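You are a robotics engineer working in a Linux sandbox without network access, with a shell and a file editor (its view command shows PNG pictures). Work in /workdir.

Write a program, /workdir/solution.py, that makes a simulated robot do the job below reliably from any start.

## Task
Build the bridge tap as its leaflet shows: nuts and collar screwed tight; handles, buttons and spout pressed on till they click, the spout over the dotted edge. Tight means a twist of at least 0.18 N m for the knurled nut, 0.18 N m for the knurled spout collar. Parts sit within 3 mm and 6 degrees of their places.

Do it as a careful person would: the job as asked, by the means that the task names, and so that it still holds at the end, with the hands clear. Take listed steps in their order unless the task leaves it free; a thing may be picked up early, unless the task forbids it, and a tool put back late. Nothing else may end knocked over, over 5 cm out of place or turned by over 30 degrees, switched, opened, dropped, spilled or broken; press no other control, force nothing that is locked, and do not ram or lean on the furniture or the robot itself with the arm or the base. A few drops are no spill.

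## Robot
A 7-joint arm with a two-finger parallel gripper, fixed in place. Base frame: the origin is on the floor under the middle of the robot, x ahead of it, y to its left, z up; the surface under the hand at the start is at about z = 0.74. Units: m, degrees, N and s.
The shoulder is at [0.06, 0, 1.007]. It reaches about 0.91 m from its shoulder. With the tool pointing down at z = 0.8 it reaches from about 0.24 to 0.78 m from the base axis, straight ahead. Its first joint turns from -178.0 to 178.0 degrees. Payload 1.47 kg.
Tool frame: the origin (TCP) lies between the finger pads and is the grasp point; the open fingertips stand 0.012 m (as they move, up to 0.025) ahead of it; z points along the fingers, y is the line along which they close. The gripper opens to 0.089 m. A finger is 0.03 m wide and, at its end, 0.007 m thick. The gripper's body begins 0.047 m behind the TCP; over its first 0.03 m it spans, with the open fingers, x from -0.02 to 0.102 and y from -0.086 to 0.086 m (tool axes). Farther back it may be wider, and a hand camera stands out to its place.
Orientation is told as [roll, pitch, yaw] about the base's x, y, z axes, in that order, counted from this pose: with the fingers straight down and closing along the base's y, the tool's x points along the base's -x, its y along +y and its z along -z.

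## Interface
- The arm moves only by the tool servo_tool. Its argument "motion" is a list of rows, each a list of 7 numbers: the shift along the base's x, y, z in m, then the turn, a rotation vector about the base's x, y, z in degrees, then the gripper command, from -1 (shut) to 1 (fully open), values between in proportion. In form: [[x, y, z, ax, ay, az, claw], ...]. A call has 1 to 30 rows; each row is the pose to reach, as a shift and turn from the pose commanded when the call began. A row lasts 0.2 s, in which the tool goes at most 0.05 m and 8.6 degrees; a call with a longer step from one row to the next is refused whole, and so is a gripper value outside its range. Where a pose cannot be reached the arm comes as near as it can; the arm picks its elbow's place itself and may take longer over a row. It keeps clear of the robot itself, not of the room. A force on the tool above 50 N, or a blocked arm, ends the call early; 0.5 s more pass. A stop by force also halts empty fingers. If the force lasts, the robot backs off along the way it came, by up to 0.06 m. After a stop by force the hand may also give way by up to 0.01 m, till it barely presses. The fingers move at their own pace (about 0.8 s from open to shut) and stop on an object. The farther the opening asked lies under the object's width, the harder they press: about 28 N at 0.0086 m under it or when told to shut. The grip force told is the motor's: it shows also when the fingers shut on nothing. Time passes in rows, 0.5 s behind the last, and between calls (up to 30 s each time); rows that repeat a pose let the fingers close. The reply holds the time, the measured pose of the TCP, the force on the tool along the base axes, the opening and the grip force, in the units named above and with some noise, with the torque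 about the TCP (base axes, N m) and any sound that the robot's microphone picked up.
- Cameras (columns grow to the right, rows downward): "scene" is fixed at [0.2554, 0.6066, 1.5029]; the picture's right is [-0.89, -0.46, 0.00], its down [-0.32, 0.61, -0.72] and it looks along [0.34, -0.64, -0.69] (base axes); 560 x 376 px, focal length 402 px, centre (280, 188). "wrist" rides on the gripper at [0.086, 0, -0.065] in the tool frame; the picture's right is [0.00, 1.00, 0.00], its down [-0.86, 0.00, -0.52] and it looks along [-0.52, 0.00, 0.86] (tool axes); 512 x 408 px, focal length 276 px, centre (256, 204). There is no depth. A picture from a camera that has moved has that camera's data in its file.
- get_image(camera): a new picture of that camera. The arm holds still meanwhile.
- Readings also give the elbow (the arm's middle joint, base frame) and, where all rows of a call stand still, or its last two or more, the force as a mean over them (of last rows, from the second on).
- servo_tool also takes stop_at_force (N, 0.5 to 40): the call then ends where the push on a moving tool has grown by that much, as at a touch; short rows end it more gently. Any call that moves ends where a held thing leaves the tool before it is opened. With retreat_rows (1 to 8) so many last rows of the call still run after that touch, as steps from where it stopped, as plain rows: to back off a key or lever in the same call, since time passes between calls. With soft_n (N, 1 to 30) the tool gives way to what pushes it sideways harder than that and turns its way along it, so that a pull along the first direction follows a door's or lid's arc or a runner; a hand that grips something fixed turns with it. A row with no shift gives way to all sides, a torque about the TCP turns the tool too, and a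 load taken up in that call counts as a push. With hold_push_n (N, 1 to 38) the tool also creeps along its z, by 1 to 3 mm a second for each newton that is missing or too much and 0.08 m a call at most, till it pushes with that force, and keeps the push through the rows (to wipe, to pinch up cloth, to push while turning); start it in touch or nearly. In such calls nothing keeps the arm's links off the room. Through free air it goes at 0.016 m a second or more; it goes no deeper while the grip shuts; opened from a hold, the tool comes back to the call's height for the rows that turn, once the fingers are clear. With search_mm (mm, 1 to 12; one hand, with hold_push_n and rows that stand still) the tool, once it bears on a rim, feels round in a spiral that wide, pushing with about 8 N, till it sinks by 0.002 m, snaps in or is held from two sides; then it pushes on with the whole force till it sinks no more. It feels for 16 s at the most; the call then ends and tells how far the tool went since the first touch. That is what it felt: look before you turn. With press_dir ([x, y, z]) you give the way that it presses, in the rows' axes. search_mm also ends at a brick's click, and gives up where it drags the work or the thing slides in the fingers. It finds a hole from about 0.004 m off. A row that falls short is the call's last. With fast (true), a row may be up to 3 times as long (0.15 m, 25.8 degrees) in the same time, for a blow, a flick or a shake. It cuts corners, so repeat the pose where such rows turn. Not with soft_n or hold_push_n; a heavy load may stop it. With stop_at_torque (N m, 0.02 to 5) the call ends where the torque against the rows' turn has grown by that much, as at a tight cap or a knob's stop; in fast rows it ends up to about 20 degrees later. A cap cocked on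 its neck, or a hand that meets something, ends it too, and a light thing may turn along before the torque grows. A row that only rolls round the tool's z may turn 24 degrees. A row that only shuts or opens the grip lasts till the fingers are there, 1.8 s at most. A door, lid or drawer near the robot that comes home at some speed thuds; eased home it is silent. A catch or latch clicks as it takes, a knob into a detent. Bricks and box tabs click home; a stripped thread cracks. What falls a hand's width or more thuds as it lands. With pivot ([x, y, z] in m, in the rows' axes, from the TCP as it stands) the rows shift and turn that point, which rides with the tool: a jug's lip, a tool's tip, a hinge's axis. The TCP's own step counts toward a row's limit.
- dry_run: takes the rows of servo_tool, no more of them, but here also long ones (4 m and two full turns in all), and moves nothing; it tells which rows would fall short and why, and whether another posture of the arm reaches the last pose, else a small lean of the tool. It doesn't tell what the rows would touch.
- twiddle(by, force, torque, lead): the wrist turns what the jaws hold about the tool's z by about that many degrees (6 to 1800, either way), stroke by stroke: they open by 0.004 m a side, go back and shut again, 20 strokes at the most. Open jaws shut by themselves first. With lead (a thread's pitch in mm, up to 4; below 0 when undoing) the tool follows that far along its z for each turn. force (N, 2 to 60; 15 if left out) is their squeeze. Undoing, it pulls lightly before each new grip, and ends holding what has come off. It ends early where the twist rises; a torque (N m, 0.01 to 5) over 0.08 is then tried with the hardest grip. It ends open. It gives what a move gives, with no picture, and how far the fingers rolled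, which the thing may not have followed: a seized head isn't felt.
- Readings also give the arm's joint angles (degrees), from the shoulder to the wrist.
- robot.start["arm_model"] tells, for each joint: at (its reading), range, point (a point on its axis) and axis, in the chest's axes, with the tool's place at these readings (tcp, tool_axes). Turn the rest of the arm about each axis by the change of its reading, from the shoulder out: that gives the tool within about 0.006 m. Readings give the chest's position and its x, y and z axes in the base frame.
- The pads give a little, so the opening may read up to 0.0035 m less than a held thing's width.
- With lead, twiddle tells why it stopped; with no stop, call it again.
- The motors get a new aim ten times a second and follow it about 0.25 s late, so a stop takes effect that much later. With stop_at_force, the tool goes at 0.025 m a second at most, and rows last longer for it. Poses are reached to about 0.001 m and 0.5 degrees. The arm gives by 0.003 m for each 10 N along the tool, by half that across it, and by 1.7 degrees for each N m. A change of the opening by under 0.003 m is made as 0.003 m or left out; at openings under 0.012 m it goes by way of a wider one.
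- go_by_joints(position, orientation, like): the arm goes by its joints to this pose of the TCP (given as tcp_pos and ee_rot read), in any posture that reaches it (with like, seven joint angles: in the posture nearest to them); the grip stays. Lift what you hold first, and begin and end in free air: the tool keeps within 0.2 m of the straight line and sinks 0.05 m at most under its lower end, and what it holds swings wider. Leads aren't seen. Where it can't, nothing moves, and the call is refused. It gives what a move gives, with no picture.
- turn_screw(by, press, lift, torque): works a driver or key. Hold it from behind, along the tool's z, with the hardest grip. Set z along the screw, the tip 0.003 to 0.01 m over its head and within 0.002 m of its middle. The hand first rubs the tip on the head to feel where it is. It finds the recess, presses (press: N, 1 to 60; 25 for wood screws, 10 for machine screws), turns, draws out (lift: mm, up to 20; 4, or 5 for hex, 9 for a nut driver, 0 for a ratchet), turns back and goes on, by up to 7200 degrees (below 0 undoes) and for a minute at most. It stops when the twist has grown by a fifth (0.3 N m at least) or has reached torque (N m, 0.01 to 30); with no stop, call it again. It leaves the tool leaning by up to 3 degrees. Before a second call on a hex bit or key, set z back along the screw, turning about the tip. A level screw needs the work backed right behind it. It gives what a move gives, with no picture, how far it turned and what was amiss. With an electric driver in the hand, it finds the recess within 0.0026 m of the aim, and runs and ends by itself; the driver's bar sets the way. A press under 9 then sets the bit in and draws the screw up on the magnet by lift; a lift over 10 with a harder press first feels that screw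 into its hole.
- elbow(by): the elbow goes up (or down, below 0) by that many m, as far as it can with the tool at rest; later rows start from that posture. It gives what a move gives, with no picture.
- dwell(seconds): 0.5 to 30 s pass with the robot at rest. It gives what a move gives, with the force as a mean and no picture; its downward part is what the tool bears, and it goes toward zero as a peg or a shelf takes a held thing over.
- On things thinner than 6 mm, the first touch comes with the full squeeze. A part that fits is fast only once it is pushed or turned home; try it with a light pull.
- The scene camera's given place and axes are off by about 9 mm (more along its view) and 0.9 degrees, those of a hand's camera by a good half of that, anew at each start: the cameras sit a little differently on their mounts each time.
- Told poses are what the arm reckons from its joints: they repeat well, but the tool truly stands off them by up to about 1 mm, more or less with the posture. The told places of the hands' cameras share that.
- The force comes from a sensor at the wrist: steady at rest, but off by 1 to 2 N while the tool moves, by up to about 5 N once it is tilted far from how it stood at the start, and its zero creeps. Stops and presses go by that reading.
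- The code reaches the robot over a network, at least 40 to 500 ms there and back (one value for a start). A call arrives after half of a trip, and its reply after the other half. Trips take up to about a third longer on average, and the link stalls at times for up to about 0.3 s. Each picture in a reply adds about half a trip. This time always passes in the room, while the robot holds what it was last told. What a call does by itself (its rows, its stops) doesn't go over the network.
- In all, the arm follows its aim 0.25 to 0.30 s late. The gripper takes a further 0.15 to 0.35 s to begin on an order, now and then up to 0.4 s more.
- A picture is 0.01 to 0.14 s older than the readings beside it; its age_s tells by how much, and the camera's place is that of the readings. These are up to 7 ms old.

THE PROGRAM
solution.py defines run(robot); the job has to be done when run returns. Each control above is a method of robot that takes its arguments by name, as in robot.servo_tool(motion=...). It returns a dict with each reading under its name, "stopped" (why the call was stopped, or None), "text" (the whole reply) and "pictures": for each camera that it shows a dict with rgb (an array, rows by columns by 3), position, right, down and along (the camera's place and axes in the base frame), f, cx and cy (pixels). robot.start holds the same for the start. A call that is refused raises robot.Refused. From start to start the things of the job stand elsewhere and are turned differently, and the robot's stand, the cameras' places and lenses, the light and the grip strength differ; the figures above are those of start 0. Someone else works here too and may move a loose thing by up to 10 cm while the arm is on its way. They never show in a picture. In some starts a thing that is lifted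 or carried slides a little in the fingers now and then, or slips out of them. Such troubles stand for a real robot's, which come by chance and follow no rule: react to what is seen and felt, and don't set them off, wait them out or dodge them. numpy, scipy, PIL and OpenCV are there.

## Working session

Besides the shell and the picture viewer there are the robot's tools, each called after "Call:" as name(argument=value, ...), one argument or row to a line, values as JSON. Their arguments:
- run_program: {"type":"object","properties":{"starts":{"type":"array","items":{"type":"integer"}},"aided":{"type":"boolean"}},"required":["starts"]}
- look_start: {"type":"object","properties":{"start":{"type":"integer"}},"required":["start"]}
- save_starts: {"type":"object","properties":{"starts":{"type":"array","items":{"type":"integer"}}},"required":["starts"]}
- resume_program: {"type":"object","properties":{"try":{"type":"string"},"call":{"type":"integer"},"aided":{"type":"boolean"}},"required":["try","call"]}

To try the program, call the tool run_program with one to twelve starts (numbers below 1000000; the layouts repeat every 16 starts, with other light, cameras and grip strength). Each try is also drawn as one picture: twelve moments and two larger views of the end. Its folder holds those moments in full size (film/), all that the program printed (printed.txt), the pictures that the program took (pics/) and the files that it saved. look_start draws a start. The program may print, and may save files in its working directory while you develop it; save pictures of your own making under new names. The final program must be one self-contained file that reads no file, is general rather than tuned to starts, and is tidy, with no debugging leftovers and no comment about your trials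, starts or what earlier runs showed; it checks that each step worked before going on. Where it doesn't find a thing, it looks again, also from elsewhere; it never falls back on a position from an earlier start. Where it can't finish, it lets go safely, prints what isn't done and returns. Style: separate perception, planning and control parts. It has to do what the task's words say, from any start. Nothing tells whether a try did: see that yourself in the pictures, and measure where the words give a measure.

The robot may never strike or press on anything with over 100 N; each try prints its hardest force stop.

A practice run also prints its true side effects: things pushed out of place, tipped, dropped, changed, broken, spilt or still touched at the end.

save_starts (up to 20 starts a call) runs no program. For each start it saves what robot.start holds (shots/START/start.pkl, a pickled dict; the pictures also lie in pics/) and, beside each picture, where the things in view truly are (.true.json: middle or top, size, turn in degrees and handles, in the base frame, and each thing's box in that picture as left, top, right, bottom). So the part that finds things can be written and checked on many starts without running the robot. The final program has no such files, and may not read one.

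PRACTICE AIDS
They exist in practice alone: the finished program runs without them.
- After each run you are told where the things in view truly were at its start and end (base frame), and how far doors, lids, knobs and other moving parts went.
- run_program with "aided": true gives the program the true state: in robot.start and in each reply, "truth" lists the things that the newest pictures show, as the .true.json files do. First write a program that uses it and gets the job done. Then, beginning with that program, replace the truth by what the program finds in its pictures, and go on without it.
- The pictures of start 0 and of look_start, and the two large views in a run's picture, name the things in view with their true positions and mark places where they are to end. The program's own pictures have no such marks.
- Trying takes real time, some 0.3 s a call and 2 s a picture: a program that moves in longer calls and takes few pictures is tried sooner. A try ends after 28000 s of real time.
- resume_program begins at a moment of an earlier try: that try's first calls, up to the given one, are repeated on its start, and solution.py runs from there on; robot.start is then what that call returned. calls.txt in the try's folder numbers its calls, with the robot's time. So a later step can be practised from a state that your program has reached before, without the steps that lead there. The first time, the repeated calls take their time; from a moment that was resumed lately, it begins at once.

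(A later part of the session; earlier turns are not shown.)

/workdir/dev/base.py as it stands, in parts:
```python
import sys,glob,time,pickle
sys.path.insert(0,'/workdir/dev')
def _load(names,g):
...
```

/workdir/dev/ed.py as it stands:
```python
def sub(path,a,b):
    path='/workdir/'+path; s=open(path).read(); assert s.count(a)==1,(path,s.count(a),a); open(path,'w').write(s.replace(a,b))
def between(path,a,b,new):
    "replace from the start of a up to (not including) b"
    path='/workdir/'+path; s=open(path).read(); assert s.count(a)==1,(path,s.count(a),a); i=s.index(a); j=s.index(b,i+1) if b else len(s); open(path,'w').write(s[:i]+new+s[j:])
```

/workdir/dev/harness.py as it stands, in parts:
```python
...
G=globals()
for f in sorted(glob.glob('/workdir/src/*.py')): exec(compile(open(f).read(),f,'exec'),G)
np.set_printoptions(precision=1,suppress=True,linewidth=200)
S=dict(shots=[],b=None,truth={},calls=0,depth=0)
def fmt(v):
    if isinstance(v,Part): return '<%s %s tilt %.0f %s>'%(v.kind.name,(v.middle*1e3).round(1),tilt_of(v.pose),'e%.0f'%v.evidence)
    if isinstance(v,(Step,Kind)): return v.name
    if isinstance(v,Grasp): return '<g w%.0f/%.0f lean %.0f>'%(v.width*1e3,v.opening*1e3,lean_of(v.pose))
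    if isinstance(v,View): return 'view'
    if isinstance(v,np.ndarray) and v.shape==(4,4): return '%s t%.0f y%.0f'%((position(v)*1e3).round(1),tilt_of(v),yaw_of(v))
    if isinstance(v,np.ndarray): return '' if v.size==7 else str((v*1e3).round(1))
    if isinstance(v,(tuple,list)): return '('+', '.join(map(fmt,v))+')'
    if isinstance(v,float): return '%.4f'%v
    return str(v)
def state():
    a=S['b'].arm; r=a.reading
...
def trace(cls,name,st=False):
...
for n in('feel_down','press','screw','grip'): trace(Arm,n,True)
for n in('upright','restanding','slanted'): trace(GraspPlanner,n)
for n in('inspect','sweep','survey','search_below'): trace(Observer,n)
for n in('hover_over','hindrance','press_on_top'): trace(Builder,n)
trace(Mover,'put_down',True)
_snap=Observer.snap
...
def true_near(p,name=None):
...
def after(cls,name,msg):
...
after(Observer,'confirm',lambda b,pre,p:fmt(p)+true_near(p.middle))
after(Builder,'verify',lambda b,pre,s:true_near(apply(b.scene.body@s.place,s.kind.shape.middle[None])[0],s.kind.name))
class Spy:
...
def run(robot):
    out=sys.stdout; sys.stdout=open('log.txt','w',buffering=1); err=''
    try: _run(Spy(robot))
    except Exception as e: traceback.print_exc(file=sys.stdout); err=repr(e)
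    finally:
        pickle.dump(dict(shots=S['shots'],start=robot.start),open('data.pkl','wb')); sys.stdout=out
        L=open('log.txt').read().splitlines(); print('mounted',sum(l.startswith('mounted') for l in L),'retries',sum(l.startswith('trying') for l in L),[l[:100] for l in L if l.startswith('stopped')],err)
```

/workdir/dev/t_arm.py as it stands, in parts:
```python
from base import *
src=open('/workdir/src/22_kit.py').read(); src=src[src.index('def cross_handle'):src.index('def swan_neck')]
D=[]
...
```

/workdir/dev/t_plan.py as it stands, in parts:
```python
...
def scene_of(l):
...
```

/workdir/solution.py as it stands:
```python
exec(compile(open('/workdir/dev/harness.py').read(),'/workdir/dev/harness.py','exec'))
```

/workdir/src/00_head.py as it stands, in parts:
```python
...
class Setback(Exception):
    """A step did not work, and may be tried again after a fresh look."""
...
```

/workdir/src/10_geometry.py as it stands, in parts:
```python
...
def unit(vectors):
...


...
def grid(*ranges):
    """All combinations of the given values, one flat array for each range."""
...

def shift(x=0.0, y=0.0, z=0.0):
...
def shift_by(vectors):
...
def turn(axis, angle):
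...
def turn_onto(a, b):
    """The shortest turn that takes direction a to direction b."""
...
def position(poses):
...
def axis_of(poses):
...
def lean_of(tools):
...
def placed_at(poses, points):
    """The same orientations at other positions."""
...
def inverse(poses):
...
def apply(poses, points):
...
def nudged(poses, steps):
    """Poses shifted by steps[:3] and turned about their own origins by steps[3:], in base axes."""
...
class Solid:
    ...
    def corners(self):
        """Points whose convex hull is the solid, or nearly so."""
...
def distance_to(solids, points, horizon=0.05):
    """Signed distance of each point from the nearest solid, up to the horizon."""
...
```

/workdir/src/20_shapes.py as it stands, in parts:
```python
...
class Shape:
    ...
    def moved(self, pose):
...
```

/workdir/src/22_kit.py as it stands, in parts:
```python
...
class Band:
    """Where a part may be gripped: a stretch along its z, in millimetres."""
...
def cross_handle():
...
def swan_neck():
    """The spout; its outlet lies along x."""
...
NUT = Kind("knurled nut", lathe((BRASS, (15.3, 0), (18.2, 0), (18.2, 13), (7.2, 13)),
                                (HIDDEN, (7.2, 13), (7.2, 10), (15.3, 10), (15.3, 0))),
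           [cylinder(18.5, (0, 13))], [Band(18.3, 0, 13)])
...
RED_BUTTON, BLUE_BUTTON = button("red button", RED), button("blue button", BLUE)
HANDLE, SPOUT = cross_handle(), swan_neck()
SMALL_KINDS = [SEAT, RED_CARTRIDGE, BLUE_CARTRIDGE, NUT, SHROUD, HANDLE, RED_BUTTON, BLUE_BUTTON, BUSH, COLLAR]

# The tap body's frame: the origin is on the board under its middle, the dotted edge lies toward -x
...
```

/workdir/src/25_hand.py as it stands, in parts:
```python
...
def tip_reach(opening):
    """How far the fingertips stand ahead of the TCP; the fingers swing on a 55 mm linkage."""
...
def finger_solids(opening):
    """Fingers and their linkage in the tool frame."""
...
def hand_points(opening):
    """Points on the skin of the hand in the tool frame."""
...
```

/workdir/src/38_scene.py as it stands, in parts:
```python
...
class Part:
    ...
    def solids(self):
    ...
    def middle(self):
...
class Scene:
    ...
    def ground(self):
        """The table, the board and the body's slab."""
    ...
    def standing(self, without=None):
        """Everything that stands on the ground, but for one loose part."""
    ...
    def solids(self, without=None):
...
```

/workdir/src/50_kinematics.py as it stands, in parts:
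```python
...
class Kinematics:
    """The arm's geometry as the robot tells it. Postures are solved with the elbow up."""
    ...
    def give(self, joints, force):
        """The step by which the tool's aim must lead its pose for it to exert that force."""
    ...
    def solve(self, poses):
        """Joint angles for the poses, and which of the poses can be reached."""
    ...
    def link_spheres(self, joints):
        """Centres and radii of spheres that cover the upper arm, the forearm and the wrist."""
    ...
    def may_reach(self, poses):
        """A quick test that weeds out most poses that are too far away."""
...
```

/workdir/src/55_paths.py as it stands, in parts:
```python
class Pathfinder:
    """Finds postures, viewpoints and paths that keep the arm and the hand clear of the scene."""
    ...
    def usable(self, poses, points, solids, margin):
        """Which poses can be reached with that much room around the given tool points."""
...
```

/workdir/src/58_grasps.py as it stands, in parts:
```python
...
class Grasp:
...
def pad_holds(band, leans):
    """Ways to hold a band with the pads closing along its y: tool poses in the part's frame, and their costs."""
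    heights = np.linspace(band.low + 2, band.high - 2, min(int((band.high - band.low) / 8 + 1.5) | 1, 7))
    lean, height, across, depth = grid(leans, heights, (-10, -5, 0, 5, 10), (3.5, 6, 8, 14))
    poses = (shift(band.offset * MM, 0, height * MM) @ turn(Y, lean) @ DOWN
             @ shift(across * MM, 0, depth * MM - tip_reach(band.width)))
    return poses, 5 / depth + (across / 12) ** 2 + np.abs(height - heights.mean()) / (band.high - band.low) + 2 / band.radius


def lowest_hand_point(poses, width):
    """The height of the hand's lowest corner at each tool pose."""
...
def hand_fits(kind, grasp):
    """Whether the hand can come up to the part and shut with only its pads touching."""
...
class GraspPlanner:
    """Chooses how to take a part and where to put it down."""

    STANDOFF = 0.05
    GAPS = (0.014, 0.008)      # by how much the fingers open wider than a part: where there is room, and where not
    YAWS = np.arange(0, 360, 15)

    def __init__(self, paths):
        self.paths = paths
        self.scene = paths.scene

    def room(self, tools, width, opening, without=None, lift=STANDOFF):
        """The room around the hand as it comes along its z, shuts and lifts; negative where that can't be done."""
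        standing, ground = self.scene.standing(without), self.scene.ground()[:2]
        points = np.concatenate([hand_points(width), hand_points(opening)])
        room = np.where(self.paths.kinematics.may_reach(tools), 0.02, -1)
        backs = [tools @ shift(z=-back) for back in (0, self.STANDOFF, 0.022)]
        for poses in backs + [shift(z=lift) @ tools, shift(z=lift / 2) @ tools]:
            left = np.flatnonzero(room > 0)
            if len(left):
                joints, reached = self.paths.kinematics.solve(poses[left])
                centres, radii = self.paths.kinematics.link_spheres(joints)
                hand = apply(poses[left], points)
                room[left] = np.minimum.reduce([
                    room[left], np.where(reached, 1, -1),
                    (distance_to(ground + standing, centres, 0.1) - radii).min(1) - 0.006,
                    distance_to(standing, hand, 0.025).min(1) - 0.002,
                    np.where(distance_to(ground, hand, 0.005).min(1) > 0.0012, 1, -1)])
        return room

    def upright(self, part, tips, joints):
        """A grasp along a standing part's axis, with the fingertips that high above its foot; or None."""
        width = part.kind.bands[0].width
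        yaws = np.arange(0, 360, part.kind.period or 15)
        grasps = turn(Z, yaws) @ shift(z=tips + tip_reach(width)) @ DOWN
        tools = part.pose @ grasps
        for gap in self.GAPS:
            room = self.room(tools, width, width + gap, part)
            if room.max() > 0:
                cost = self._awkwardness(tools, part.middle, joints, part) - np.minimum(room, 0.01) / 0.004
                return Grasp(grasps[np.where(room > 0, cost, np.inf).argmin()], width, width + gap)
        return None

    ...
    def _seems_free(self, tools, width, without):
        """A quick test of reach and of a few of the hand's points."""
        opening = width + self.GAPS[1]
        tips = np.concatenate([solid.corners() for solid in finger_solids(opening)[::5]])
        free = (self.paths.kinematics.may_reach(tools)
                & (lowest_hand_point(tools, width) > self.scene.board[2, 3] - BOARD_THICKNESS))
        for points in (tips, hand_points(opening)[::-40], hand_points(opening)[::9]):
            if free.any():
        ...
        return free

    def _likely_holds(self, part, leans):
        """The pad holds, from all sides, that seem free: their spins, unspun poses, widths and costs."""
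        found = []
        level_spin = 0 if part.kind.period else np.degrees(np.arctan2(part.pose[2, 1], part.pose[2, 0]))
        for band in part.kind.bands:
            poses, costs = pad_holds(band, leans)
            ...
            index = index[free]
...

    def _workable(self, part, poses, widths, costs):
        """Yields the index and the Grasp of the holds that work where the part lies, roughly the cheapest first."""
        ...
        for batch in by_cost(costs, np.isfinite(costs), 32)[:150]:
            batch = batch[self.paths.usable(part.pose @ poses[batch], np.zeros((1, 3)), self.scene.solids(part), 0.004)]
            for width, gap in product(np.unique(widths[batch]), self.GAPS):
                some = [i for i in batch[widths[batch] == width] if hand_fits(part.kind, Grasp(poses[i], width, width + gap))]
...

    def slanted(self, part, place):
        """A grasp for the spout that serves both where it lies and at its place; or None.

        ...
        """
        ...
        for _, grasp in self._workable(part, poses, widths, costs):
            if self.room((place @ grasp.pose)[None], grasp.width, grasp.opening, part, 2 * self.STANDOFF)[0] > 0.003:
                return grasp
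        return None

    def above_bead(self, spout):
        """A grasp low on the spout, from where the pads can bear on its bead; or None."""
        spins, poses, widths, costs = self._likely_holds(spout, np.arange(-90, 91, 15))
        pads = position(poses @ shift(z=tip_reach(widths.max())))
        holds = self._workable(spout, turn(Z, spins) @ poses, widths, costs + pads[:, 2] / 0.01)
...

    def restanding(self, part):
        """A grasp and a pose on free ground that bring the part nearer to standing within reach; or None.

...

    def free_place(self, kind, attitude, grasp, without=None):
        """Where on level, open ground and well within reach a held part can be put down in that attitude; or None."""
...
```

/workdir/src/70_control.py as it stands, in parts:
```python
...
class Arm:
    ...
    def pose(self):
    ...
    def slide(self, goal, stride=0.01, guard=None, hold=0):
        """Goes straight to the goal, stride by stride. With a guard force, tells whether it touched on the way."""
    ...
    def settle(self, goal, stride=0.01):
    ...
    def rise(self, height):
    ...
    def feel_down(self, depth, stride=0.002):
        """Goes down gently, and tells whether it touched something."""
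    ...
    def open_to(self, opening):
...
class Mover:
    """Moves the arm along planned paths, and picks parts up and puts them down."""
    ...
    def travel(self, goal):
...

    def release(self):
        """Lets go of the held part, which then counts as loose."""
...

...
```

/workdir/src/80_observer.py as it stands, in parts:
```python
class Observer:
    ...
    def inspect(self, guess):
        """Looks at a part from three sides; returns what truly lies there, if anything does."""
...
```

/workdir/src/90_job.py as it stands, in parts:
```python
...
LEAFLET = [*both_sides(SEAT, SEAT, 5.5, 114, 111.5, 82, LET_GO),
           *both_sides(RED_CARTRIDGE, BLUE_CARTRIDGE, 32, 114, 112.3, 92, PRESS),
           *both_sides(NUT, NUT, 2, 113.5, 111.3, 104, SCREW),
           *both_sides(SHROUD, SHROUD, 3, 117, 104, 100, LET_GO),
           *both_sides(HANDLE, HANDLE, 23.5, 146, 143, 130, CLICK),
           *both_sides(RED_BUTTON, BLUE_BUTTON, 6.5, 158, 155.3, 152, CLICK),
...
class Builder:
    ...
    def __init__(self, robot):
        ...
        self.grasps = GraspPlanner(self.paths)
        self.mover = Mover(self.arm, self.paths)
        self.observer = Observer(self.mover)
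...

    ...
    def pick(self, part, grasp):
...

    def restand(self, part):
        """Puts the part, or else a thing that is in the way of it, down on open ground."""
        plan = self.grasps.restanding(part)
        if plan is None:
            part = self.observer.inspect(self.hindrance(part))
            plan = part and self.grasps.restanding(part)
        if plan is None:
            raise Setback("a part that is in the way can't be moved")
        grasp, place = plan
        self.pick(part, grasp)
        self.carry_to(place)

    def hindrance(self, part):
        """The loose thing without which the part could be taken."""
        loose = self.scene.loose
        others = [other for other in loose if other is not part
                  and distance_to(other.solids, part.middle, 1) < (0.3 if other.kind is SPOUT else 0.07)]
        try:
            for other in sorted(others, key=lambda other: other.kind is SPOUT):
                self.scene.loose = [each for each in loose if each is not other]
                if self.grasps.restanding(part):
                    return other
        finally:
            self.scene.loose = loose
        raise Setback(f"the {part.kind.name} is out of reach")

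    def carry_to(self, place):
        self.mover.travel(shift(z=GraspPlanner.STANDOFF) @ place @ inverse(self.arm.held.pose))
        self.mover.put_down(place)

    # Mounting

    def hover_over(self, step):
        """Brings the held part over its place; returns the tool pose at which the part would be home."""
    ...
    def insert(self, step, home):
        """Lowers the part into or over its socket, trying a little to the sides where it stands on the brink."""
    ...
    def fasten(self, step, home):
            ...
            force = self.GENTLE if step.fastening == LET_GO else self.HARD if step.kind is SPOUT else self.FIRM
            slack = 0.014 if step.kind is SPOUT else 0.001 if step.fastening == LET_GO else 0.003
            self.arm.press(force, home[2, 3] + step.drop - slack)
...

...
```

```bash
cd /workdir/dev; cat > /tmp/e3.py <<'EOF'
import sys; sys.path.insert(0,'/workdir/dev')
from ed import *
G='src/58_grasps.py'
sub(G,"GAPS = (0.014, 0.008)      # by how much the fingers open wider than a part: where there is room, and where not","GAPS = (0.014, 0.008, 0.005)      # by how much the fingers open wider than a part, as far as there is room")
sub(G,"opening = width + self.GAPS[1]","opening = width + self.GAPS[-1]")
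sub(G,'''    def free_place(''','''    def dragging(self, part):
        """A tool pose with the shut fingertips on top of a part, and a shift that draws it nearer; or None."""
        inward = unit((self.paths.kinematics.shoulder - part.middle) * [1, 1, 0])
        points = apply(part.pose, part.kind.shape.points)
        top = points[points[:, 2] > points[:, 2].max() - MM]
        touch = top[np.argsort(-top @ inward)[:len(top) // 5]].mean(0)
        yaw, lean, roll = grid((-15, 0, 15), np.arange(0, 70, 5), (0, 90, 180, 270))
        tools = turn_onto(X, inward) @ turn(Z, yaw) @ turn(Y, lean) @ DOWN @ turn(Z, roll)
        tips = apply(tools, np.concatenate([solid.corners() for solid in finger_solids(0)[::5]]))
        lowest = tips[..., 2:] < tips[..., 2:].min(1, keepdims=True) + MM
        tools = placed_at(tools, touch - (tips * lowest).sum(1) / lowest.sum(1))
        for way in 0.06 * turn(Z, (0, 25, -25, 50, -50))[:, :3, :3] @ inward:
            track = shift_by(np.linspace(0 * way, way, 6))
            if distance_to(self.scene.standing(part), apply(track @ part.pose, part.kind.skin)).min() > 0.004:
                room = np.minimum(self.room(tools, 0, 0, part), self.room(track[-1] @ tools, 0, 0, part))
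                if room.max() > 0:
                    return tools[room.argmax()], way
        return None

    def free_place(''')
C='src/70_control.py'
sub(C,'''    def release(self):''','''    def drag(self, part, tool, way):
        """Sets the shut fingertips on a part that is too far away to be gripped, and draws it along the ground."""
        self.arm.open_to(0)
        self.travel(tool @ shift(z=-GraspPlanner.STANDOFF))
        self.arm.settle(tool @ shift(z=-0.03) )
        self.arm.settle(shift(z=0.005) @ tool, 0.005)
        if self.arm.feel_down(0.009, 0.001):
            bearing = nudged(self.arm.aim, self.arm.kinematics.give(self.arm.joints, -3 * Z))
            self.arm.slide(bearing, 0.002)
            self.arm.slide(shift_by(way) @ bearing, 0.003)
            part.pose = shift_by(way) @ part.pose
        self.arm.rise(GraspPlanner.STANDOFF)

    def release(self):''')
J='src/90_job.py'
between(J,'    def restand(self','    def carry_to(','''    def restand(self, part):
        """Puts the part, or else a thing that is in the way of it, down on open ground; or draws it nearer."""
        plan = self.grasps.restanding(part)
        hindrance = None if plan else self.hindrance(part)
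        if hindrance:
            part = self.observer.inspect(hindrance)
            plan = part and self.grasps.restanding(part)
        if plan:
            grasp, place = plan
            self.pick(part, grasp)
            self.carry_to(place)
        elif part:
            plan = self.grasps.dragging(part)
            if plan is None:
                raise Setback(f"the {part.kind.name} is out of reach")
            self.mover.drag(part, *plan)

    def hindrance(self, part):
        """The loose thing without which the part could be taken or drawn nearer, if there is one."""
        loose = self.scene.loose
        others = [other for other in loose if other is not part
                  and distance_to(other.solids, part.middle, 1) < (0.3 if other.kind is SPOUT else 0.07)]
        others.sort(key=lambda other: other.kind is SPOUT)
        try:
            for plan, other in [*product([self.grasps.restanding], others), *product([self.grasps.dragging], [None] + others)]:
                self.scene.loose = [each for each in loose if each is not other]
                if plan(part):
                    return other
        finally:
            self.scene.loose = loose
        return None

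''')
EOF
python3 /tmp/e3.py; cat > /tmp/l10.py <<'EOF'
import sys; sys.path.insert(0,'/workdir/dev')
from t_plan import *
np.set_printoptions(precision=3,suppress=True,linewidth=200)
d,sc=scene_of(10); kin=Kinematics(d['start']); gp=GraspPlanner(Pathfinder(kin,sc))
nut=[p for p in sc.loose if p.kind is NUT and p.middle[1]>.5][0]; but=[p for p in sc.loose if p.kind is RED_BUTTON][0]
sc.loose=[p for p in sc.loose if p.kind not in(SEAT,RED_CARTRIDGE,BLUE_CARTRIDGE)]
def el(T):
    J,ok=kin.solve(T[None]); c,r=kin.link_spheres(J); return J[0].round(),ok,(distance_to(sc.surroundings,c,.2)-r).min().round(4)
for sp in (1,0):
    if not sp: sc.loose=sc.loose[1:]
    r=gp.dragging(nut); print('drag',r and (position(r[0]),lean_of(r[0]),r[0][:3,0],r[1],el(r[0])))
    if r:
        P=nut.pose; nut.pose=shift_by(r[1])@P; g=gp.restanding(nut); print('  then',g and (lean_of(g[0].pose),g[0].opening)); nut.pose=P
    keep=sc.loose; sc.loose=[p for p in keep if p.kind in(SPOUT,RED_BUTTON)]
    g=gp.restanding(but); print('button',g and (lean_of(g[0].pose),g[0].opening,axis_of(but.pose@g[0].pose),gp.room((but.pose@g[0].pose)[None],g[0].width,g[0].opening,but))); sc.loose=keep
EOF
python3 /tmp/l10.py
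```

```text
drag None
button None
drag (array([0.699, 0.525, 0.789]), np.float64(65.0000001384558), array([0.244, 0.345, 0.906]), array([-0.046, -0.038,  0.   ]), (array([  40.,   68.,    0.,   57.,  123.,   16., -131.]), array([ True]), np.float64(0.0079)))
  then (np.float64(22.499999999999986), np.float64(0.0506))
button None
```

```bash
cd /workdir/dev; cat > /tmp/l10b.py <<'EOF'
import sys; sys.path.insert(0,'/workdir/dev')
from t_plan import *
np.set_printoptions(precision=1,suppress=True,linewidth=200)
d,sc=scene_of(10); kin=Kinematics(d['start']); gp=GraspPlanner(Pathfinder(kin,sc))
but=[p for p in sc.loose if p.kind is RED_BUTTON][0]; sc.loose=[but]
band=but.kind.bands[0]; poses,costs=pad_holds(band,np.arange(-90,90,7.5)); w=band.width
B=placed_at(sc.board,position(but.pose)); T=(B@turn(Z,np.arange(0,360,7.5))[:,None]@poses).reshape(-1,4,4)
T=T[kin.may_reach(T)&(lowest_hand_point(T,w)>sc.board[2,3]+.0012)]; J,ok=kin.solve(T); T,J=T[ok],J[ok]; print(len(T))
c,r=kin.link_spheres(J); link=(distance_to(sc.solids(but),c,.1)-r).min(1)
st=moved(STAND_SOLIDS,sc.board)
for gap in(.008,.005):
    pts=np.concatenate([hand_points(w),hand_points(w+gap)])
    h=np.concatenate([distance_to(st,apply(T[i:i+500],pts)).min(1) for i in range(0,len(T),500)])
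    o=np.argsort(-np.minimum(h-.002,link-.006))[:6]
    for i in o:
        L=inverse(B)@T[i]; print(gap,'hand %.1f link %.1f'%(h[i]*1e3,link[i]*1e3),'lean %.0f'%lean_of(T[i]),'z',axis_of(L),'y',L[:3,1],'x',L[:3,0],'tip',(position(L)+axis_of(L)*tip_reach(w))*1e3,J[i].round(), gp.room(T[i][None],w,w+gap,but)*1e3, hand_fits(but.kind,Grasp(inverse(but.pose)@T[i],w,w+gap)))
print(gp.dragging(but))
EOF
python3 /tmp/l10b.py
```

```text
3482
0.008 hand -0.2 link 23.5 lean 60 z [ 0.3 -0.8 -0.5] y [-0.9 -0.4 -0. ] x [ 0.2 -0.5  0.9] tip [ 3.1 -7.4 17.4] [  30.   63.    0.   65.   69.   66. -122.] [-2.2] True
0.008 hand -0.2 link 23.4 lean 60 z [ 0.3 -0.8 -0.5] y [-0.9 -0.4 -0. ] x [ 0.2 -0.5  0.9] tip [ 3.1 -7.4 15.7] [  30.   64.    0.   65.   70.   66. -122.] [-2.2] True
0.008 hand -0.7 link 18.1 lean 60 z [ 0.2 -0.8 -0.5] y [-1.  -0.3  0. ] x [ 0.1 -0.5  0.9] tip [ 2.1 -7.8 17.4] [  32.   58.    0.   75.   77.   59. -125.] [-4.5] True
0.008 hand -0.7 link 18.0 lean 60 z [ 0.2 -0.8 -0.5] y [-1.  -0.3  0. ] x [ 0.1 -0.5  0.9] tip [ 2.1 -7.8 15.7] [  32.   58.    0.   75.   77.   59. -125.] [-6.3] True
0.008 hand -0.9 link 24.3 lean 15 z [ 0.1 -0.2 -1. ] y [0.9 0.5 0. ] x [-0.5  0.8 -0.3] tip [-2.   3.4  5.8] [41. 63.  0. 51. 17. 63. 94.] [-2.9] True
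0.008 hand -1.0 link 24.5 lean 60 z [ 0.3 -0.8 -0.5] y [-0.9 -0.4 -0. ] x [ 0.2 -0.5  0.9] tip [ 3.9 -9.4 14.4] [  30.   64.    0.   65.   70.   66. -122.] [-3.] True
0.005 hand 1.2 link 23.5 lean 60 z [ 0.3 -0.8 -0.5] y [-0.9 -0.4 -0. ] x [ 0.2 -0.5  0.9] tip [ 3.1 -7.4 17.4] [  30.   63.    0.   65.   69.   66. -122.] [-0.8] True
0.005 hand 1.2 link 23.4 lean 60 z [ 0.3 -0.8 -0.5] y [-0.9 -0.4 -0. ] x [ 0.2 -0.5  0.9] tip [ 3.1 -7.4 15.7] [  30.   64.    0.   65.   70.   66. -122.] [-0.8] True
0.005 hand 0.8 link 18.1 lean 60 z [ 0.2 -0.8 -0.5] y [-1.  -0.3  0. ] x [ 0.1 -0.5  0.9] tip [ 2.1 -7.8 17.4] [  32.   58.    0.   75.   77.   59. -125.] [-4.5] True
0.005 hand 0.8 link 18.0 lean 60 z [ 0.2 -0.8 -0.5] y [-1.  -0.3  0. ] x [ 0.1 -0.5  0.9] tip [ 2.1 -7.8 15.7] [  32.   58.    0.   75.   77.   59. -125.] [-6.3] True
0.005 hand 0.3 link 24.5 lean 60 z [ 0.3 -0.8 -0.5] y [-0.9 -0.4 -0. ] x [ 0.2 -0.5  0.9] tip [ 3.9 -9.4 14.4] [  30.   64.    0.   65.   70.   66. -122.] [-1.7] True
0.005 hand 0.3 link 25.4 lean 60 z [ 0.3 -0.8 -0.5] y [-0.9 -0.4 -0. ] x [ 0.2 -0.5  0.9] tip [ 3.9 -9.4 16.2] [  30.   64.    0.   65.   70.   66. -122.] [-1.7] True
None
```

```bash
cd /workdir/dev; cat > /tmp/e4.py <<'EOF'
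import sys; sys.path.insert(0,'/workdir/dev')
from ed import *
G='src/58_grasps.py'
between(G,"    GAPS = (","    def room(",'''    YAWS = np.arange(0, 360, 15)

    def __init__(self, paths, gaps=(0.014, 0.008), margin=0.002):
        self.paths = paths
        self.scene = paths.scene
        self.gaps = gaps          # by how much the fingers open wider than a part, as far as there is room
        self.margin = margin      # between the hand and other things

''')
sub(G,"for gap in self.GAPS:","for gap in self.gaps:")
sub(G,"self.GAPS[-1]","self.gaps[-1]")
sub(G,"np.unique(widths[batch]), self.GAPS)","np.unique(widths[batch]), self.gaps)")
sub(G,"0.025).min(1) - 0.002,","0.025).min(1) - self.margin,")
sub(G,"0.005).min(1) > 0.0012\n        return free","0.005).min(1) > self.margin / 2\n        return free")
sub(G,"(-10, -5, 0, 5, 10), (3.5","(-11, -5.5, 0, 5.5, 11), (3.5")
sub('src/70_control.py',"shift(z=-0.03) )","shift(z=-0.03))")
J='src/90_job.py'
sub(J,'''        self.mover = Mover(''','''        self.tight_grasps = GraspPlanner(self.paths, gaps=(0.005,), margin=0.0004)
        self.mover = Mover(''')
between(J,'    def restand(self','    def carry_to(','''    def restand(self, part, depth=2):
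        """Brings the part nearer to standing within reach, or else moves a thing that is in the way of that."""
        for planner, action in ((self.grasps.restanding, self.transfer), (self.tight_grasps.restanding, self.transfer),
                                (self.grasps.dragging, self.mover.drag)):
            plan = planner(part)
            if plan:
                return action(part, *plan)
            hindrance = depth and self.hindrance(part, planner)
            if hindrance:
                hindrance = self.observer.inspect(hindrance)
                return hindrance and self.restand(hindrance, depth - 1)
        raise Setback(f"the {part.kind.name} is out of reach")

    def hindrance(self, part, planner):
        """The loose thing without which the planner would find a way for the part, if there is one."""
        loose = self.scene.loose
        others = [other for other in loose if other is not part
                  and distance_to(other.solids, part.middle, 1) < (0.3 if other.kind is SPOUT else 0.1)]
        try:
            for other in sorted(others, key=lambda other: other.kind is SPOUT):
                self.scene.loose = [each for each in loose if each is not other]
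                if planner(part):
                    return other
        finally:
            self.scene.loose = loose
        return None

    def transfer(self, part, grasp, place):
        self.pick(part, grasp)
        self.carry_to(place)

''')
H='dev/harness.py'
sub(H,"for n in('upright','restanding','slanted')","for n in('upright','restanding','slanted','dragging','above_bead')")
sub(H,"for n in('inspect','sweep','survey','search_below')","for n in('inspect','sweep','survey','search_below','uprightness','examine','search_slab','doubt_all')")
sub(H,"for n in('hover_over','hindrance','press_on_top')","for n in('hover_over','hindrance','press_on_top','regrip','free_seat')")
sub(H,"trace(Mover,'put_down',True)","trace(Mover,'put_down',True); trace(Mover,'drag',True)")
sub(H,"    return str(v)\ndef state","    return getattr(v,'__name__',None) or str(v)\ndef state")
sub(H,"if l.startswith('stopped')],err)","if l.startswith('stopped')],err,'t%d rss%d'%(S['b'].arm.reading['time_s'],__import__('resource').getrusage(0).ru_maxrss/1024))")
sub(H,"after(Builder,'verify',lambda b,pre,s:true_near(apply(b.scene.body@s.place,s.kind.shape.middle[None])[0],s.kind.name))","")
EOF
python3 /tmp/e4.py; cat >> /tmp/l10.py <<'EOF'
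sc.loose=[but]; tp=GraspPlanner(gp.paths,(0.005,),0.0004); t=time.time()
g=tp.restanding(but); print('tight',g and (lean_of(g[0].pose),g[0].opening,axis_of(but.pose@g[0].pose),tp.room((but.pose@g[0].pose)[None],g[0].width,g[0].opening,but)),time.time()-t)
d,sc=scene_of(1); gp=GraspPlanner(Pathfinder(Kinematics(d['start']),sc)); sc.loose=[]; sc.mounted=[Part(s.kind,s.place) for s in LEAFLET[:-1]]
for l in (1,5,7,10,11):
    d,s2=scene_of(l); sc.body,sc.board,sc.surroundings=s2.body,s2.board,s2.surroundings
    p=Part(SPOUT,sc.body@LEAFLET[-1].place); sc.loose=[p]; g=gp.above_bead(p); print(l,g and (lean_of(g.pose),position(g.pose@shift(z=tip_reach(.02))),axis_of(g.pose),g.pose[:3,0]))
EOF
python3 /tmp/l10.py
```

```text
drag None
button None
drag (array([0.699, 0.525, 0.789]), np.float64(65.0000001384558), array([0.244, 0.345, 0.906]), array([-0.046, -0.038,  0.   ]), (array([  40.,   68.,    0.,   57.,  123.,   16., -131.]), array([ True]), np.float64(0.0079)))
  then (np.float64(22.500000000000004), np.float64(0.0506))
button None
tight None 0.39359617233276367
1 (np.float64(45.000000000000014), array([-0.002, -0.004,  0.053]), array([-0.354, -0.612, -0.707]), array([ 0.354,  0.612, -0.707]))
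5 (np.float64(45.000000000000014), array([-0.003,  0.003,  0.053]), array([-0.5  ,  0.5  , -0.707]), array([ 0.5  , -0.5  , -0.707]))
7 (np.float64(45.000000000000014), array([-0.003, -0.003,  0.053]), array([-0.5  , -0.5  , -0.707]), array([ 0.5  ,  0.5  , -0.707]))
10 (np.float64(45.000000000000014), array([0.003, 0.003, 0.053]), array([ 0.5  ,  0.5  , -0.707]), array([-0.5  , -0.5  , -0.707]))
11 (np.float64(45.000000000000014), array([-0.002, -0.004,  0.053]), array([-0.354, -0.612, -0.707]), array([ 0.354,  0.612, -0.707]))
```

```bash
cd /workdir/dev; cat > /tmp/e5.py <<'EOF'
import sys; sys.path.insert(0,'/workdir/dev')
from ed import *
G='src/58_grasps.py'
sub(G,"margin=0.002):","margin=0.002, link_margin=0.006):")
sub(G,'''other things

''','''other things
        self.link_margin = link_margin      # the same for the spheres around the arm, which are on the large side

''')
sub(G,"0.1) - radii).min(1) - 0.006,","0.1) - radii).min(1) - self.link_margin,")
sub(G,"            batch = batch[self.paths.usable(part.pose @ poses[batch], np.zeros((1, 3)), self.scene.solids(part), 0.004)]",
"""            batch = batch[self.paths.usable(part.pose @ poses[batch], np.zeros((1, 3)), self.scene.solids(part),
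                                            self.link_margin - 0.002)]""")
sub(G,"(3.5, 6, 8, 14))","(2, 3.5, 6, 8, 14))")
sub(G,"    YAWS =","    SLACK = 0.012        # how far the fingers may slide down the spout as they press it home\n    YAWS =")
sub(G,'''            if self.room((place @ grasp.pose)[None], grasp.width, grasp.opening, part, 2 * self.STANDOFF)[0] > 0.003:
                return grasp
        return None
''','''            if self._may_press(part, place, grasp):
                return grasp
        return None

    def _may_press(self, spout, place, grasp):
        tools = shift(z=np.array([0, -self.SLACK])) @ place @ grasp.pose
        return self.room(tools, grasp.width, grasp.opening, spout, 2 * self.STANDOFF).min() > 0.001
''')
between(G,"        pads = position(poses @ shift(z=tip_reach","    def restanding(",'''        lowest = lowest_hand_point(poses, widths.max())
        costs += np.where(lowest > SPOUT_BEAD_HEIGHT, lowest / 0.003, np.inf)
        holds = self._workable(spout, turn(Z, spins) @ poses, widths, costs)
        return next((grasp for _, grasp in holds if self._may_press(spout, spout.pose, grasp)), None)

''')
sub('src/22_kit.py',"HANDLE, SPOUT = cross_handle(), swan_neck()\n","HANDLE, SPOUT = cross_handle(), swan_neck()\nSPOUT_BEAD_HEIGHT = 0.05\n")
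J='src/90_job.py'
sub(J,"margin=0.0004)","margin=0.0004, link_margin=-0.002)")
sub(J,"slack = 0.014 if","slack = GraspPlanner.SLACK - 0.003 if")
EOF
python3 /tmp/e5.py; cat > /tmp/l10.py <<'EOF'
import sys; sys.path.insert(0,'/workdir/dev')
from t_plan import *
np.set_printoptions(precision=3,suppress=True,linewidth=200)
d,sc=scene_of(10); kin=Kinematics(d['start']); gp=GraspPlanner(Pathfinder(kin,sc))
but=[p for p in sc.loose if p.kind is RED_BUTTON][0]
sc.loose=[but]; tp=GraspPlanner(gp.paths,(0.005,),0.0004,-.002); P=but.pose
for dx in(0,-.001):
  for a in (0,4,8,12):
    t=time.time(); but.pose=shift(dx)@P@turn(Z,a)
    g=tp.restanding(but); print('tight',dx,a,g and (lean_of(g[0].pose).round(),axis_of(but.pose@g[0].pose),apply(inverse(g[0].pose),np.array([[0,0,.0088]]))[0]-[0,0,tip_reach(.021)],tp.room((but.pose@g[0].pose)[None],g[0].width,g[0].opening,but)),'%.1f'%(time.time()-t), bool(gp.restanding(but)))
d,sc=scene_of(1); gp=GraspPlanner(Pathfinder(Kinematics(d['start']),sc)); sc.loose=[]; sc.mounted=[Part(s.kind,s.place) for s in LEAFLET[:-1]]
for l in (1,5,7,10,11,15):
    d,s2=scene_of(l); sc.body,sc.board,sc.surroundings=s2.body,s2.board,s2.surroundings
    p=Part(SPOUT,sc.body@LEAFLET[-1].place); sc.loose=[p]; g=gp.above_bead(p); print(l,g and (lean_of(g.pose).round(),position(g.pose@shift(z=tip_reach(.02))),axis_of(g.pose),g.pose[:3,0]),end=' ')
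    p=s2.loose[0]; sc.loose=[p]; g=gp.slanted(p,sc.body@LEAFLET[-1].place); print(g and (lean_of(g.pose).round(),position(g.pose@shift(z=tip_reach(.02))),axis_of(g.pose)))
EOF
python3 /tmp/l10.py
```

```text
tight 0 0 (np.float64(30.0), array([-0.265,  0.424, -0.866]), array([ 0.001,  0.   , -0.001]), array([0.001])) 0.8 False
tight 0 4 (np.float64(30.0), array([-0.265,  0.424, -0.866]), array([ 0.001,  0.   , -0.001]), array([0.001])) 0.8 False
tight 0 8 (np.float64(30.0), array([-0.265,  0.424, -0.866]), array([ 0.001,  0.   , -0.001]), array([0.001])) 0.8 False
tight 0 12 (np.float64(30.0), array([-0.265,  0.424, -0.866]), array([ 0.001,  0.   , -0.001]), array([0.001])) 0.8 False
tight -0.001 0 None 0.6 False
tight -0.001 4 None 0.6 False
tight -0.001 8 None 0.6 False
tight -0.001 12 None 0.6 False
1 (np.float64(60.0), array([-0.005,  0.008,  0.111]), array([-0.433,  0.75 , -0.5  ]), array([ 0.25 , -0.433, -0.866])) (np.float64(45.0), array([0.  , 0.01, 0.1 ]), array([ 0.   ,  0.707, -0.707]))
5 (np.float64(45.0), array([0.003, 0.005, 0.079]), array([ 0.354,  0.612, -0.707]), array([-0.354, -0.612, -0.707])) (np.float64(30.0), array([-0.   , -0.001,  0.1  ]), array([ 0.   ,  0.5  , -0.866]))
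7 (np.float64(60.0), array([-0.005, -0.008,  0.111]), array([-0.433, -0.75 , -0.5  ]), array([ 0.25 ,  0.433, -0.866])) (np.float64(45.0), array([0.  , 0.01, 0.1 ]), array([ 0.   ,  0.707, -0.707]))
10 (np.float64(45.0), array([0.004, 0.004, 0.079]), array([ 0.5  ,  0.5  , -0.707]), array([-0.5  , -0.5  , -0.707])) (np.float64(30.0), array([0.   , 0.001, 0.1  ]), array([-0.   , -0.5  , -0.866]))
11 (np.float64(60.0), array([-0.005, -0.008,  0.111]), array([-0.433, -0.75 , -0.5  ]), array([ 0.25 ,  0.433, -0.866])) (np.float64(30.0), array([0.   , 0.004, 0.103]), array([ 0.   ,  0.5  , -0.866]))
15 (np.float64(60.0), array([-0.005, -0.008,  0.111]), array([-0.433, -0.75 , -0.5  ]), array([ 0.25 ,  0.433, -0.866])) (np.float64(30.0), array([-0.   , -0.001,  0.1  ]), array([ 0.   ,  0.5  , -0.866]))
```

```bash
cd /workdir/dev; cat > /tmp/e6.py <<'EOF'
import sys; sys.path.insert(0,'/workdir/dev')
from ed import *
G='src/58_grasps.py'
sub(G,"def _likely_holds(self, part, leans):","def _likely_holds(self, part, leans, bands=None):")
sub(G,"for band in part.kind.bands:","for band in bands or part.kind.bands:")
sub(G,"self._likely_holds(spout, np.arange(-90, 91, 15))","self._likely_holds(spout, np.arange(-90, 91, 7.5), [ABOVE_BEAD])")
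sub(G,"lowest > SPOUT_BEAD_HEIGHT, lowest / 0.003","lowest > ABOVE_BEAD.low * MM, lowest / 0.003")
sub(G,"> self.margin / 2\n","> self.margin - 0.0008\n")
sub('src/22_kit.py',"SPOUT_BEAD_HEIGHT = 0.05\n","ABOVE_BEAD = Band(10, 50, 80)      # of the spout\n")
J='src/90_job.py'
sub(J,"GraspPlanner(self.paths, gaps=(0.005,), margin=0.0004, link_margin=-0.002)","[GraspPlanner(self.paths, (0.005,), margin, -0.002) for margin in (0.0005, -0.001)]")
between(J,"        for planner, action in (","            plan = planner(part)","""        ways = [(grasps.restanding, self.transfer) for grasps in [self.grasps] + self.tight_grasps]
        for planner, action in ways + [(self.grasps.dragging, self.mover.drag)]:
""")
EOF
python3 /tmp/e6.py; cat > /tmp/l10.py <<'EOF'
import sys; sys.path.insert(0,'/workdir/dev')
from t_plan import *
np.set_printoptions(precision=3,suppress=True,linewidth=200)
d,sc=scene_of(10); kin=Kinematics(d['start']); gp=GraspPlanner(Pathfinder(kin,sc))
nut=[p for p in sc.loose if p.kind is NUT and p.middle[1]>.5][0]
but=[p for p in sc.loose if p.kind is RED_BUTTON][0]; P=but.pose
for m in(.0005,-.001):
  tp=GraspPlanner(gp.paths,(0.005,),m,-.002); sc.loose=[nut]; print('nut',tp.restanding(nut) is not None);  sc.loose=[but]
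  for dx in(0,-.001,-.002):
    t=time.time(); but.pose=shift(dx)@P
    g=tp.restanding(but); print('tight',m,dx,g and (lean_of(g[0].pose).round(),axis_of(but.pose@g[0].pose),apply(inverse(g[0].pose),np.array([[0,0,.0088]]))[0]-[0,0,tip_reach(.021)],tp.room((but.pose@g[0].pose)[None],g[0].width,g[0].opening,but)),'%.1f'%(time.time()-t))
d,sc=scene_of(1); gp=GraspPlanner(Pathfinder(Kinematics(d['start']),sc)); sc.loose=[]; sc.mounted=[Part(s.kind,s.place) for s in LEAFLET[:-1]]
for l in (1,5,7,10,11,15):
    d,s2=scene_of(l); sc.body,sc.board,sc.surroundings=s2.body,s2.board,s2.surroundings; t=time.time()
    p=Part(SPOUT,sc.body@LEAFLET[-1].place); sc.loose=[p]; g=gp.above_bead(p); print(l,g and (lean_of(g.pose).round(),lowest_hand_point(g.pose,.02).round(3),position(g.pose@shift(z=tip_reach(.02))),axis_of(g.pose),g.pose[:3,0]),'%.1f'%(time.time()-t))
EOF
python3 /tmp/l10.py
```

```text
nut False
tight 0.0005 0 (np.float64(30.0), array([-0.265,  0.424, -0.866]), array([ 0.001,  0.   , -0.001]), array([0.001])) 1.1
tight 0.0005 -0.001 None 0.9
tight 0.0005 -0.002 None 0.8
nut False
tight -0.001 0 (np.float64(15.0), array([-0.137,  0.219, -0.966]), array([-0.005, -0.   , -0.002]), array([0.])) 0.8
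tight -0.001 -0.001 (np.float64(15.0), array([-0.137,  0.219, -0.966]), array([-0.005, -0.   , -0.002]), array([0.])) 0.8
tight -0.001 -0.002 (np.float64(30.0), array([-0.265,  0.424, -0.866]), array([ 0.001,  0.   , -0.001]), array([0.])) 1.6
1 None 26.5
5 (np.float64(45.0), np.float64(0.051), array([0.004, 0.007, 0.078]), array([ 0.354,  0.612, -0.707]), array([-0.354, -0.612, -0.707])) 14.8
7 None 26.0
10 (np.float64(67.0), np.float64(0.051), array([ 0.013, -0.   ,  0.073]), array([ 0.924, -0.   , -0.383]), array([ 0.383, -0.   ,  0.924])) 12.2
11 (np.float64(38.0), np.float64(0.052), array([0.003, 0.006, 0.062]), array([-0.304, -0.527, -0.793]), array([ 0.397,  0.687, -0.609])) 24.6
15 None 26.0
```

```bash
cd /workdir/dev; cat > /tmp/e7.py <<'EOF'
import sys; sys.path.insert(0,'/workdir/dev')
from ed import *
G='src/58_grasps.py'
between(G,"    def above_bead(","    def restanding(",'''    def above_bead(self, spout):
        """A grasp low on the spout, from where the pads can bear on its bead; or None."""
        spins, poses, widths, costs = self._likely_holds(spout, np.arange(-90, 91, 15), [ABOVE_BEAD])
        poses, over_bead = turn(Z, spins) @ poses, lowest_hand_point(poses, ABOVE_BEAD.width) - ABOVE_BEAD.low * MM
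        good = (over_bead > 0) & (over_bead < 0.006)
        good[good] = (self._seems_free(shift(z=-self.SLACK) @ spout.pose @ poses[good], ABOVE_BEAD.width, spout)
                      & (distance_to(SPOUT.solids, apply(poses[good], hand_points(FULL_OPENING)[::-7])).min(1) > 0.003))
        holds = self._workable(spout, poses, widths, np.where(good, costs, np.inf))
        return next((grasp for _, grasp in holds if self._may_press(spout, spout.pose, grasp)), None)

''')
EOF
python3 /tmp/e7.py; sed -i '/^for m in/,/^    g=tp.rest/d' /tmp/l10.py; python3 /tmp/l10.py
```

```text
1 None 7.0
5 (np.float64(45.0), np.float64(0.051), array([0.004, 0.007, 0.078]), array([ 0.354,  0.612, -0.707]), array([-0.354, -0.612, -0.707])) 3.4
7 None 6.5
10 (np.float64(60.0), np.float64(0.056), array([ 0.005, -0.001,  0.069]), array([ 0.837, -0.224, -0.5  ]), array([ 0.483, -0.129,  0.866])) 4.2
11 None 5.1
15 None 7.1
```

```bash
cd /workdir/dev; cat > /tmp/ab.py <<'EOF'
import sys; sys.path.insert(0,'/workdir/dev')
from t_plan import *
np.set_printoptions(precision=1,suppress=True,linewidth=200)
d,sc=scene_of(1); kin=Kinematics(d['start']); self=GraspPlanner(Pathfinder(kin,sc)); sc.mounted=[Part(s.kind,s.place) for s in LEAFLET[:-1]]
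spout=Part(SPOUT,sc.body@LEAFLET[-1].place); sc.loose=[spout]
poses,_=pad_holds(ABOVE_BEAD,np.arange(-105,106,7.5)); ob=lowest_hand_point(poses,.02)-.05
tipc=np.concatenate([s.corners() for s in finger_solids(.02)[::5]]); ob=apply(poses,tipc)[...,2].min(1)-.05
poses=poses[(ob>0)&(ob<.006)][::3]; P=(turn(Z,np.arange(0,360,7.5))[:,None]@poses).reshape(-1,4,4); print(len(P))
P=P[distance_to(SPOUT.solids,apply(P,hand_points(FULL_OPENING)[::-7])).min(1)>.003]; print(len(P))
P=P[self._seems_free(shift(z=-.012)@spout.pose@P,.02,spout)]; print(len(P))
J,ok=kin.solve(spout.pose@P); print(ok.sum()); P=P[ok];J=J[ok]
r=self.room(shift(z=-.012)@spout.pose@P,.02,.028,spout); print((r>0).sum())
seen=set()
for i in np.argsort(-r):
    k=(round(float(lean_of(P[i]))),round(np.degrees(np.arctan2(P[i,1,2],P[i,0,2]))),bool(P[i,2,0]>0))
    if k not in seen and r[i]>0 and hand_fits(SPOUT,Grasp(P[i],.02,.028)): seen.add(k); print(k,'%.1f'%(r[i]*1e3),J[i].round(),end=' | ')
    if len(seen)>14: break
EOF
python3 /tmp/ab.py
```

```text
10272
5973
1081
967
289
(68, 142, False) 2.0 [   7.    9.    0.  131. -112.   45.  -40.] | (68, -142, False) 2.0 [-21.  13.   0. 127.  98.  53.  44.] | (53, -128, False) 1.9 [-21.  16.   0. 115.  68.  55.  62.] | (38, 60, False) 1.9 [  9.  47.   0.  58. -29. 100. -50.] | (38, 68, False) 1.9 [ 10.  41.   0.  68. -31.  93. -53.] | (98, 150, True) 1.6 [  13.   22.    0.  140. -138.   84.  168.] | (98, -158, True) 1.6 [ -24.   23.    0.  138.  134.   84. -167.] | (98, -150, True) 1.6 [ -27.   26.    0.  133.  123.   86. -163.] | (90, 158, True) 1.5 [   6.   15.    0.  142. -149.   70.  168.] | (90, 150, True) 1.5 [  11.   17.    0.  139. -137.   72.  164.] | (90, -158, True) 1.5 [ -22.   18.    0.  138.  133.   73. -163.] | (90, -150, True) 1.5 [ -26.   20.    0.  134.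  121.   76. -158.] | (45, 112, False) 1.4 [ 11.  17.   0. 110. -56.  57. -68.] | (45, 68, False) 1.4 [ 12.  47.   0.  61. -36.  99. -53.] | (45, -128, False) 1.4 [-19.  15.   0. 114.  58.  52.  70.] | 
```

```bash
cd /workdir/dev; cat > /tmp/e7.py <<'EOF'
import sys; sys.path.insert(0,'/workdir/dev')
from ed import *
G='src/58_grasps.py'
sub(G,"(over_bead < 0.006)","(over_bead < 0.005)")
sub(G,"shift(z=-self.SLACK) @ spout.pose @ poses[good]","shift(z=-0.006) @ spout.pose @ poses[good]")
sub(G,"self._may_press(spout, spout.pose, grasp)","self._may_press(spout, spout.pose, grasp, 0.006)")
sub(G,"self._may_press(part, place, grasp)","self._may_press(part, place, grasp, self.SLACK)")
sub(G,"""place, grasp):
        tools = shift(z=np.array([0, -self.SLACK]))""","""place, grasp, slack):
        tools = shift(z=np.array([0, -slack]))""")
sub(G,"np.arange(-90, 91, 15), [ABOVE_BEAD]","np.arange(-90, 91, 7.5), [ABOVE_BEAD]")
EOF
python3 /tmp/e7.py; python3 /tmp/l10.py; cd ..; echo "VERBOSE=('press',)
exec(compile(open('/workdir/dev/harness.py').read(),'/workdir/dev/harness.py','exec'))" > solution.py
```

```text
1 (np.float64(38.0), np.float64(0.052), array([0.   , 0.   , 0.062]), array([ 0.158,  0.588, -0.793]), array([-0.205, -0.766, -0.609])) 7.2
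5 (np.float64(38.0), np.float64(0.054), array([0.002, 0.004, 0.064]), array([ 0.304,  0.527, -0.793]), array([-0.397, -0.687, -0.609])) 6.1
7 (np.float64(38.0), np.float64(0.052), array([0.   , 0.   , 0.062]), array([ 0.158,  0.588, -0.793]), array([-0.205, -0.766, -0.609])) 7.7
10 (np.float64(38.0), np.float64(0.05), array([ 0.003, -0.003,  0.06 ]), array([ 0.43 , -0.43 , -0.793]), array([-0.561,  0.561, -0.609])) 7.5
11 (np.float64(38.0), np.float64(0.052), array([0.   , 0.   , 0.062]), array([ 0.158,  0.588, -0.793]), array([-0.205, -0.766, -0.609])) 5.9
15 (np.float64(38.0), np.float64(0.054), array([-0.   , -0.001,  0.063]), array([ 0.158,  0.588, -0.793]), array([-0.205, -0.766, -0.609])) 7.3
```

```bash
cd /workdir; cat > dev/build.py <<'EOF'
"concatenate src -> given path (default /workdir/solution.py), and look for undefined names / long lines"
import glob,sys,ast,builtins,re
s=''.join(open(f).read() for f in sorted(glob.glob('/workdir/src/*.py')))
s=re.sub(r'\n+(?=(?:@dataclass|@lru_cache|class |def |# =====.*\n# [A-Z]))','\n\n\n',s)
s=re.sub(r'(\n(?:@dataclass|@lru_cache).*|\n# =====.*\n# [A-Z].*\n# =====.*XXX)\n\n\n',r'\1\n',s)
open(sys.argv[1] if len(sys.argv)>1 else '/workdir/solution.py','w').write(s)
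t=ast.parse(s); defined=set(dir(builtins)); attrs=set(); used=[]; 
for n in ast.walk(t):
    if isinstance(n,(ast.FunctionDef,ast.ClassDef)): defined.add(n.name)
    elif isinstance(n,ast.arg): defined.add(n.arg)
    elif isinstance(n,ast.alias): defined.add((n.asname or n.name))
    elif isinstance(n,ast.ExceptHandler) and n.name: defined.add(n.name)
    elif isinstance(n,ast.Name) and isinstance(n.ctx,ast.Store): defined.add(n.id)
    elif isinstance(n,ast.Name): used.append(n.id)
    elif isinstance(n,ast.Attribute): (defined.add(n.attr) if isinstance(n.ctx,ast.Store) else attrs.add(n.attr))
print('undefined',set(used)-defined)
print('unused',[n for n in defined-set(dir(builtins))-set(used)-attrs if not n.startswith('__')])
print('foreign attrs on own objects',{a for a in re.findall(r'self\.(?:arm|scene|paths|mover|observer|grasps|kinematics)?\.?(\w+)',s) if a not in defined})
print(len(s.splitlines()),'lines; long:',sum(len(l)>120 for l in s.splitlines()))
EOF
python3 dev/build.py /tmp/sol.py
```

```text
undefined set()
unused ['PAD_HALF_WIDTH', '_', 'run', 'PAD_LENGTH']
foreign attrs on own objects set()
2411 lines; long: 18
```

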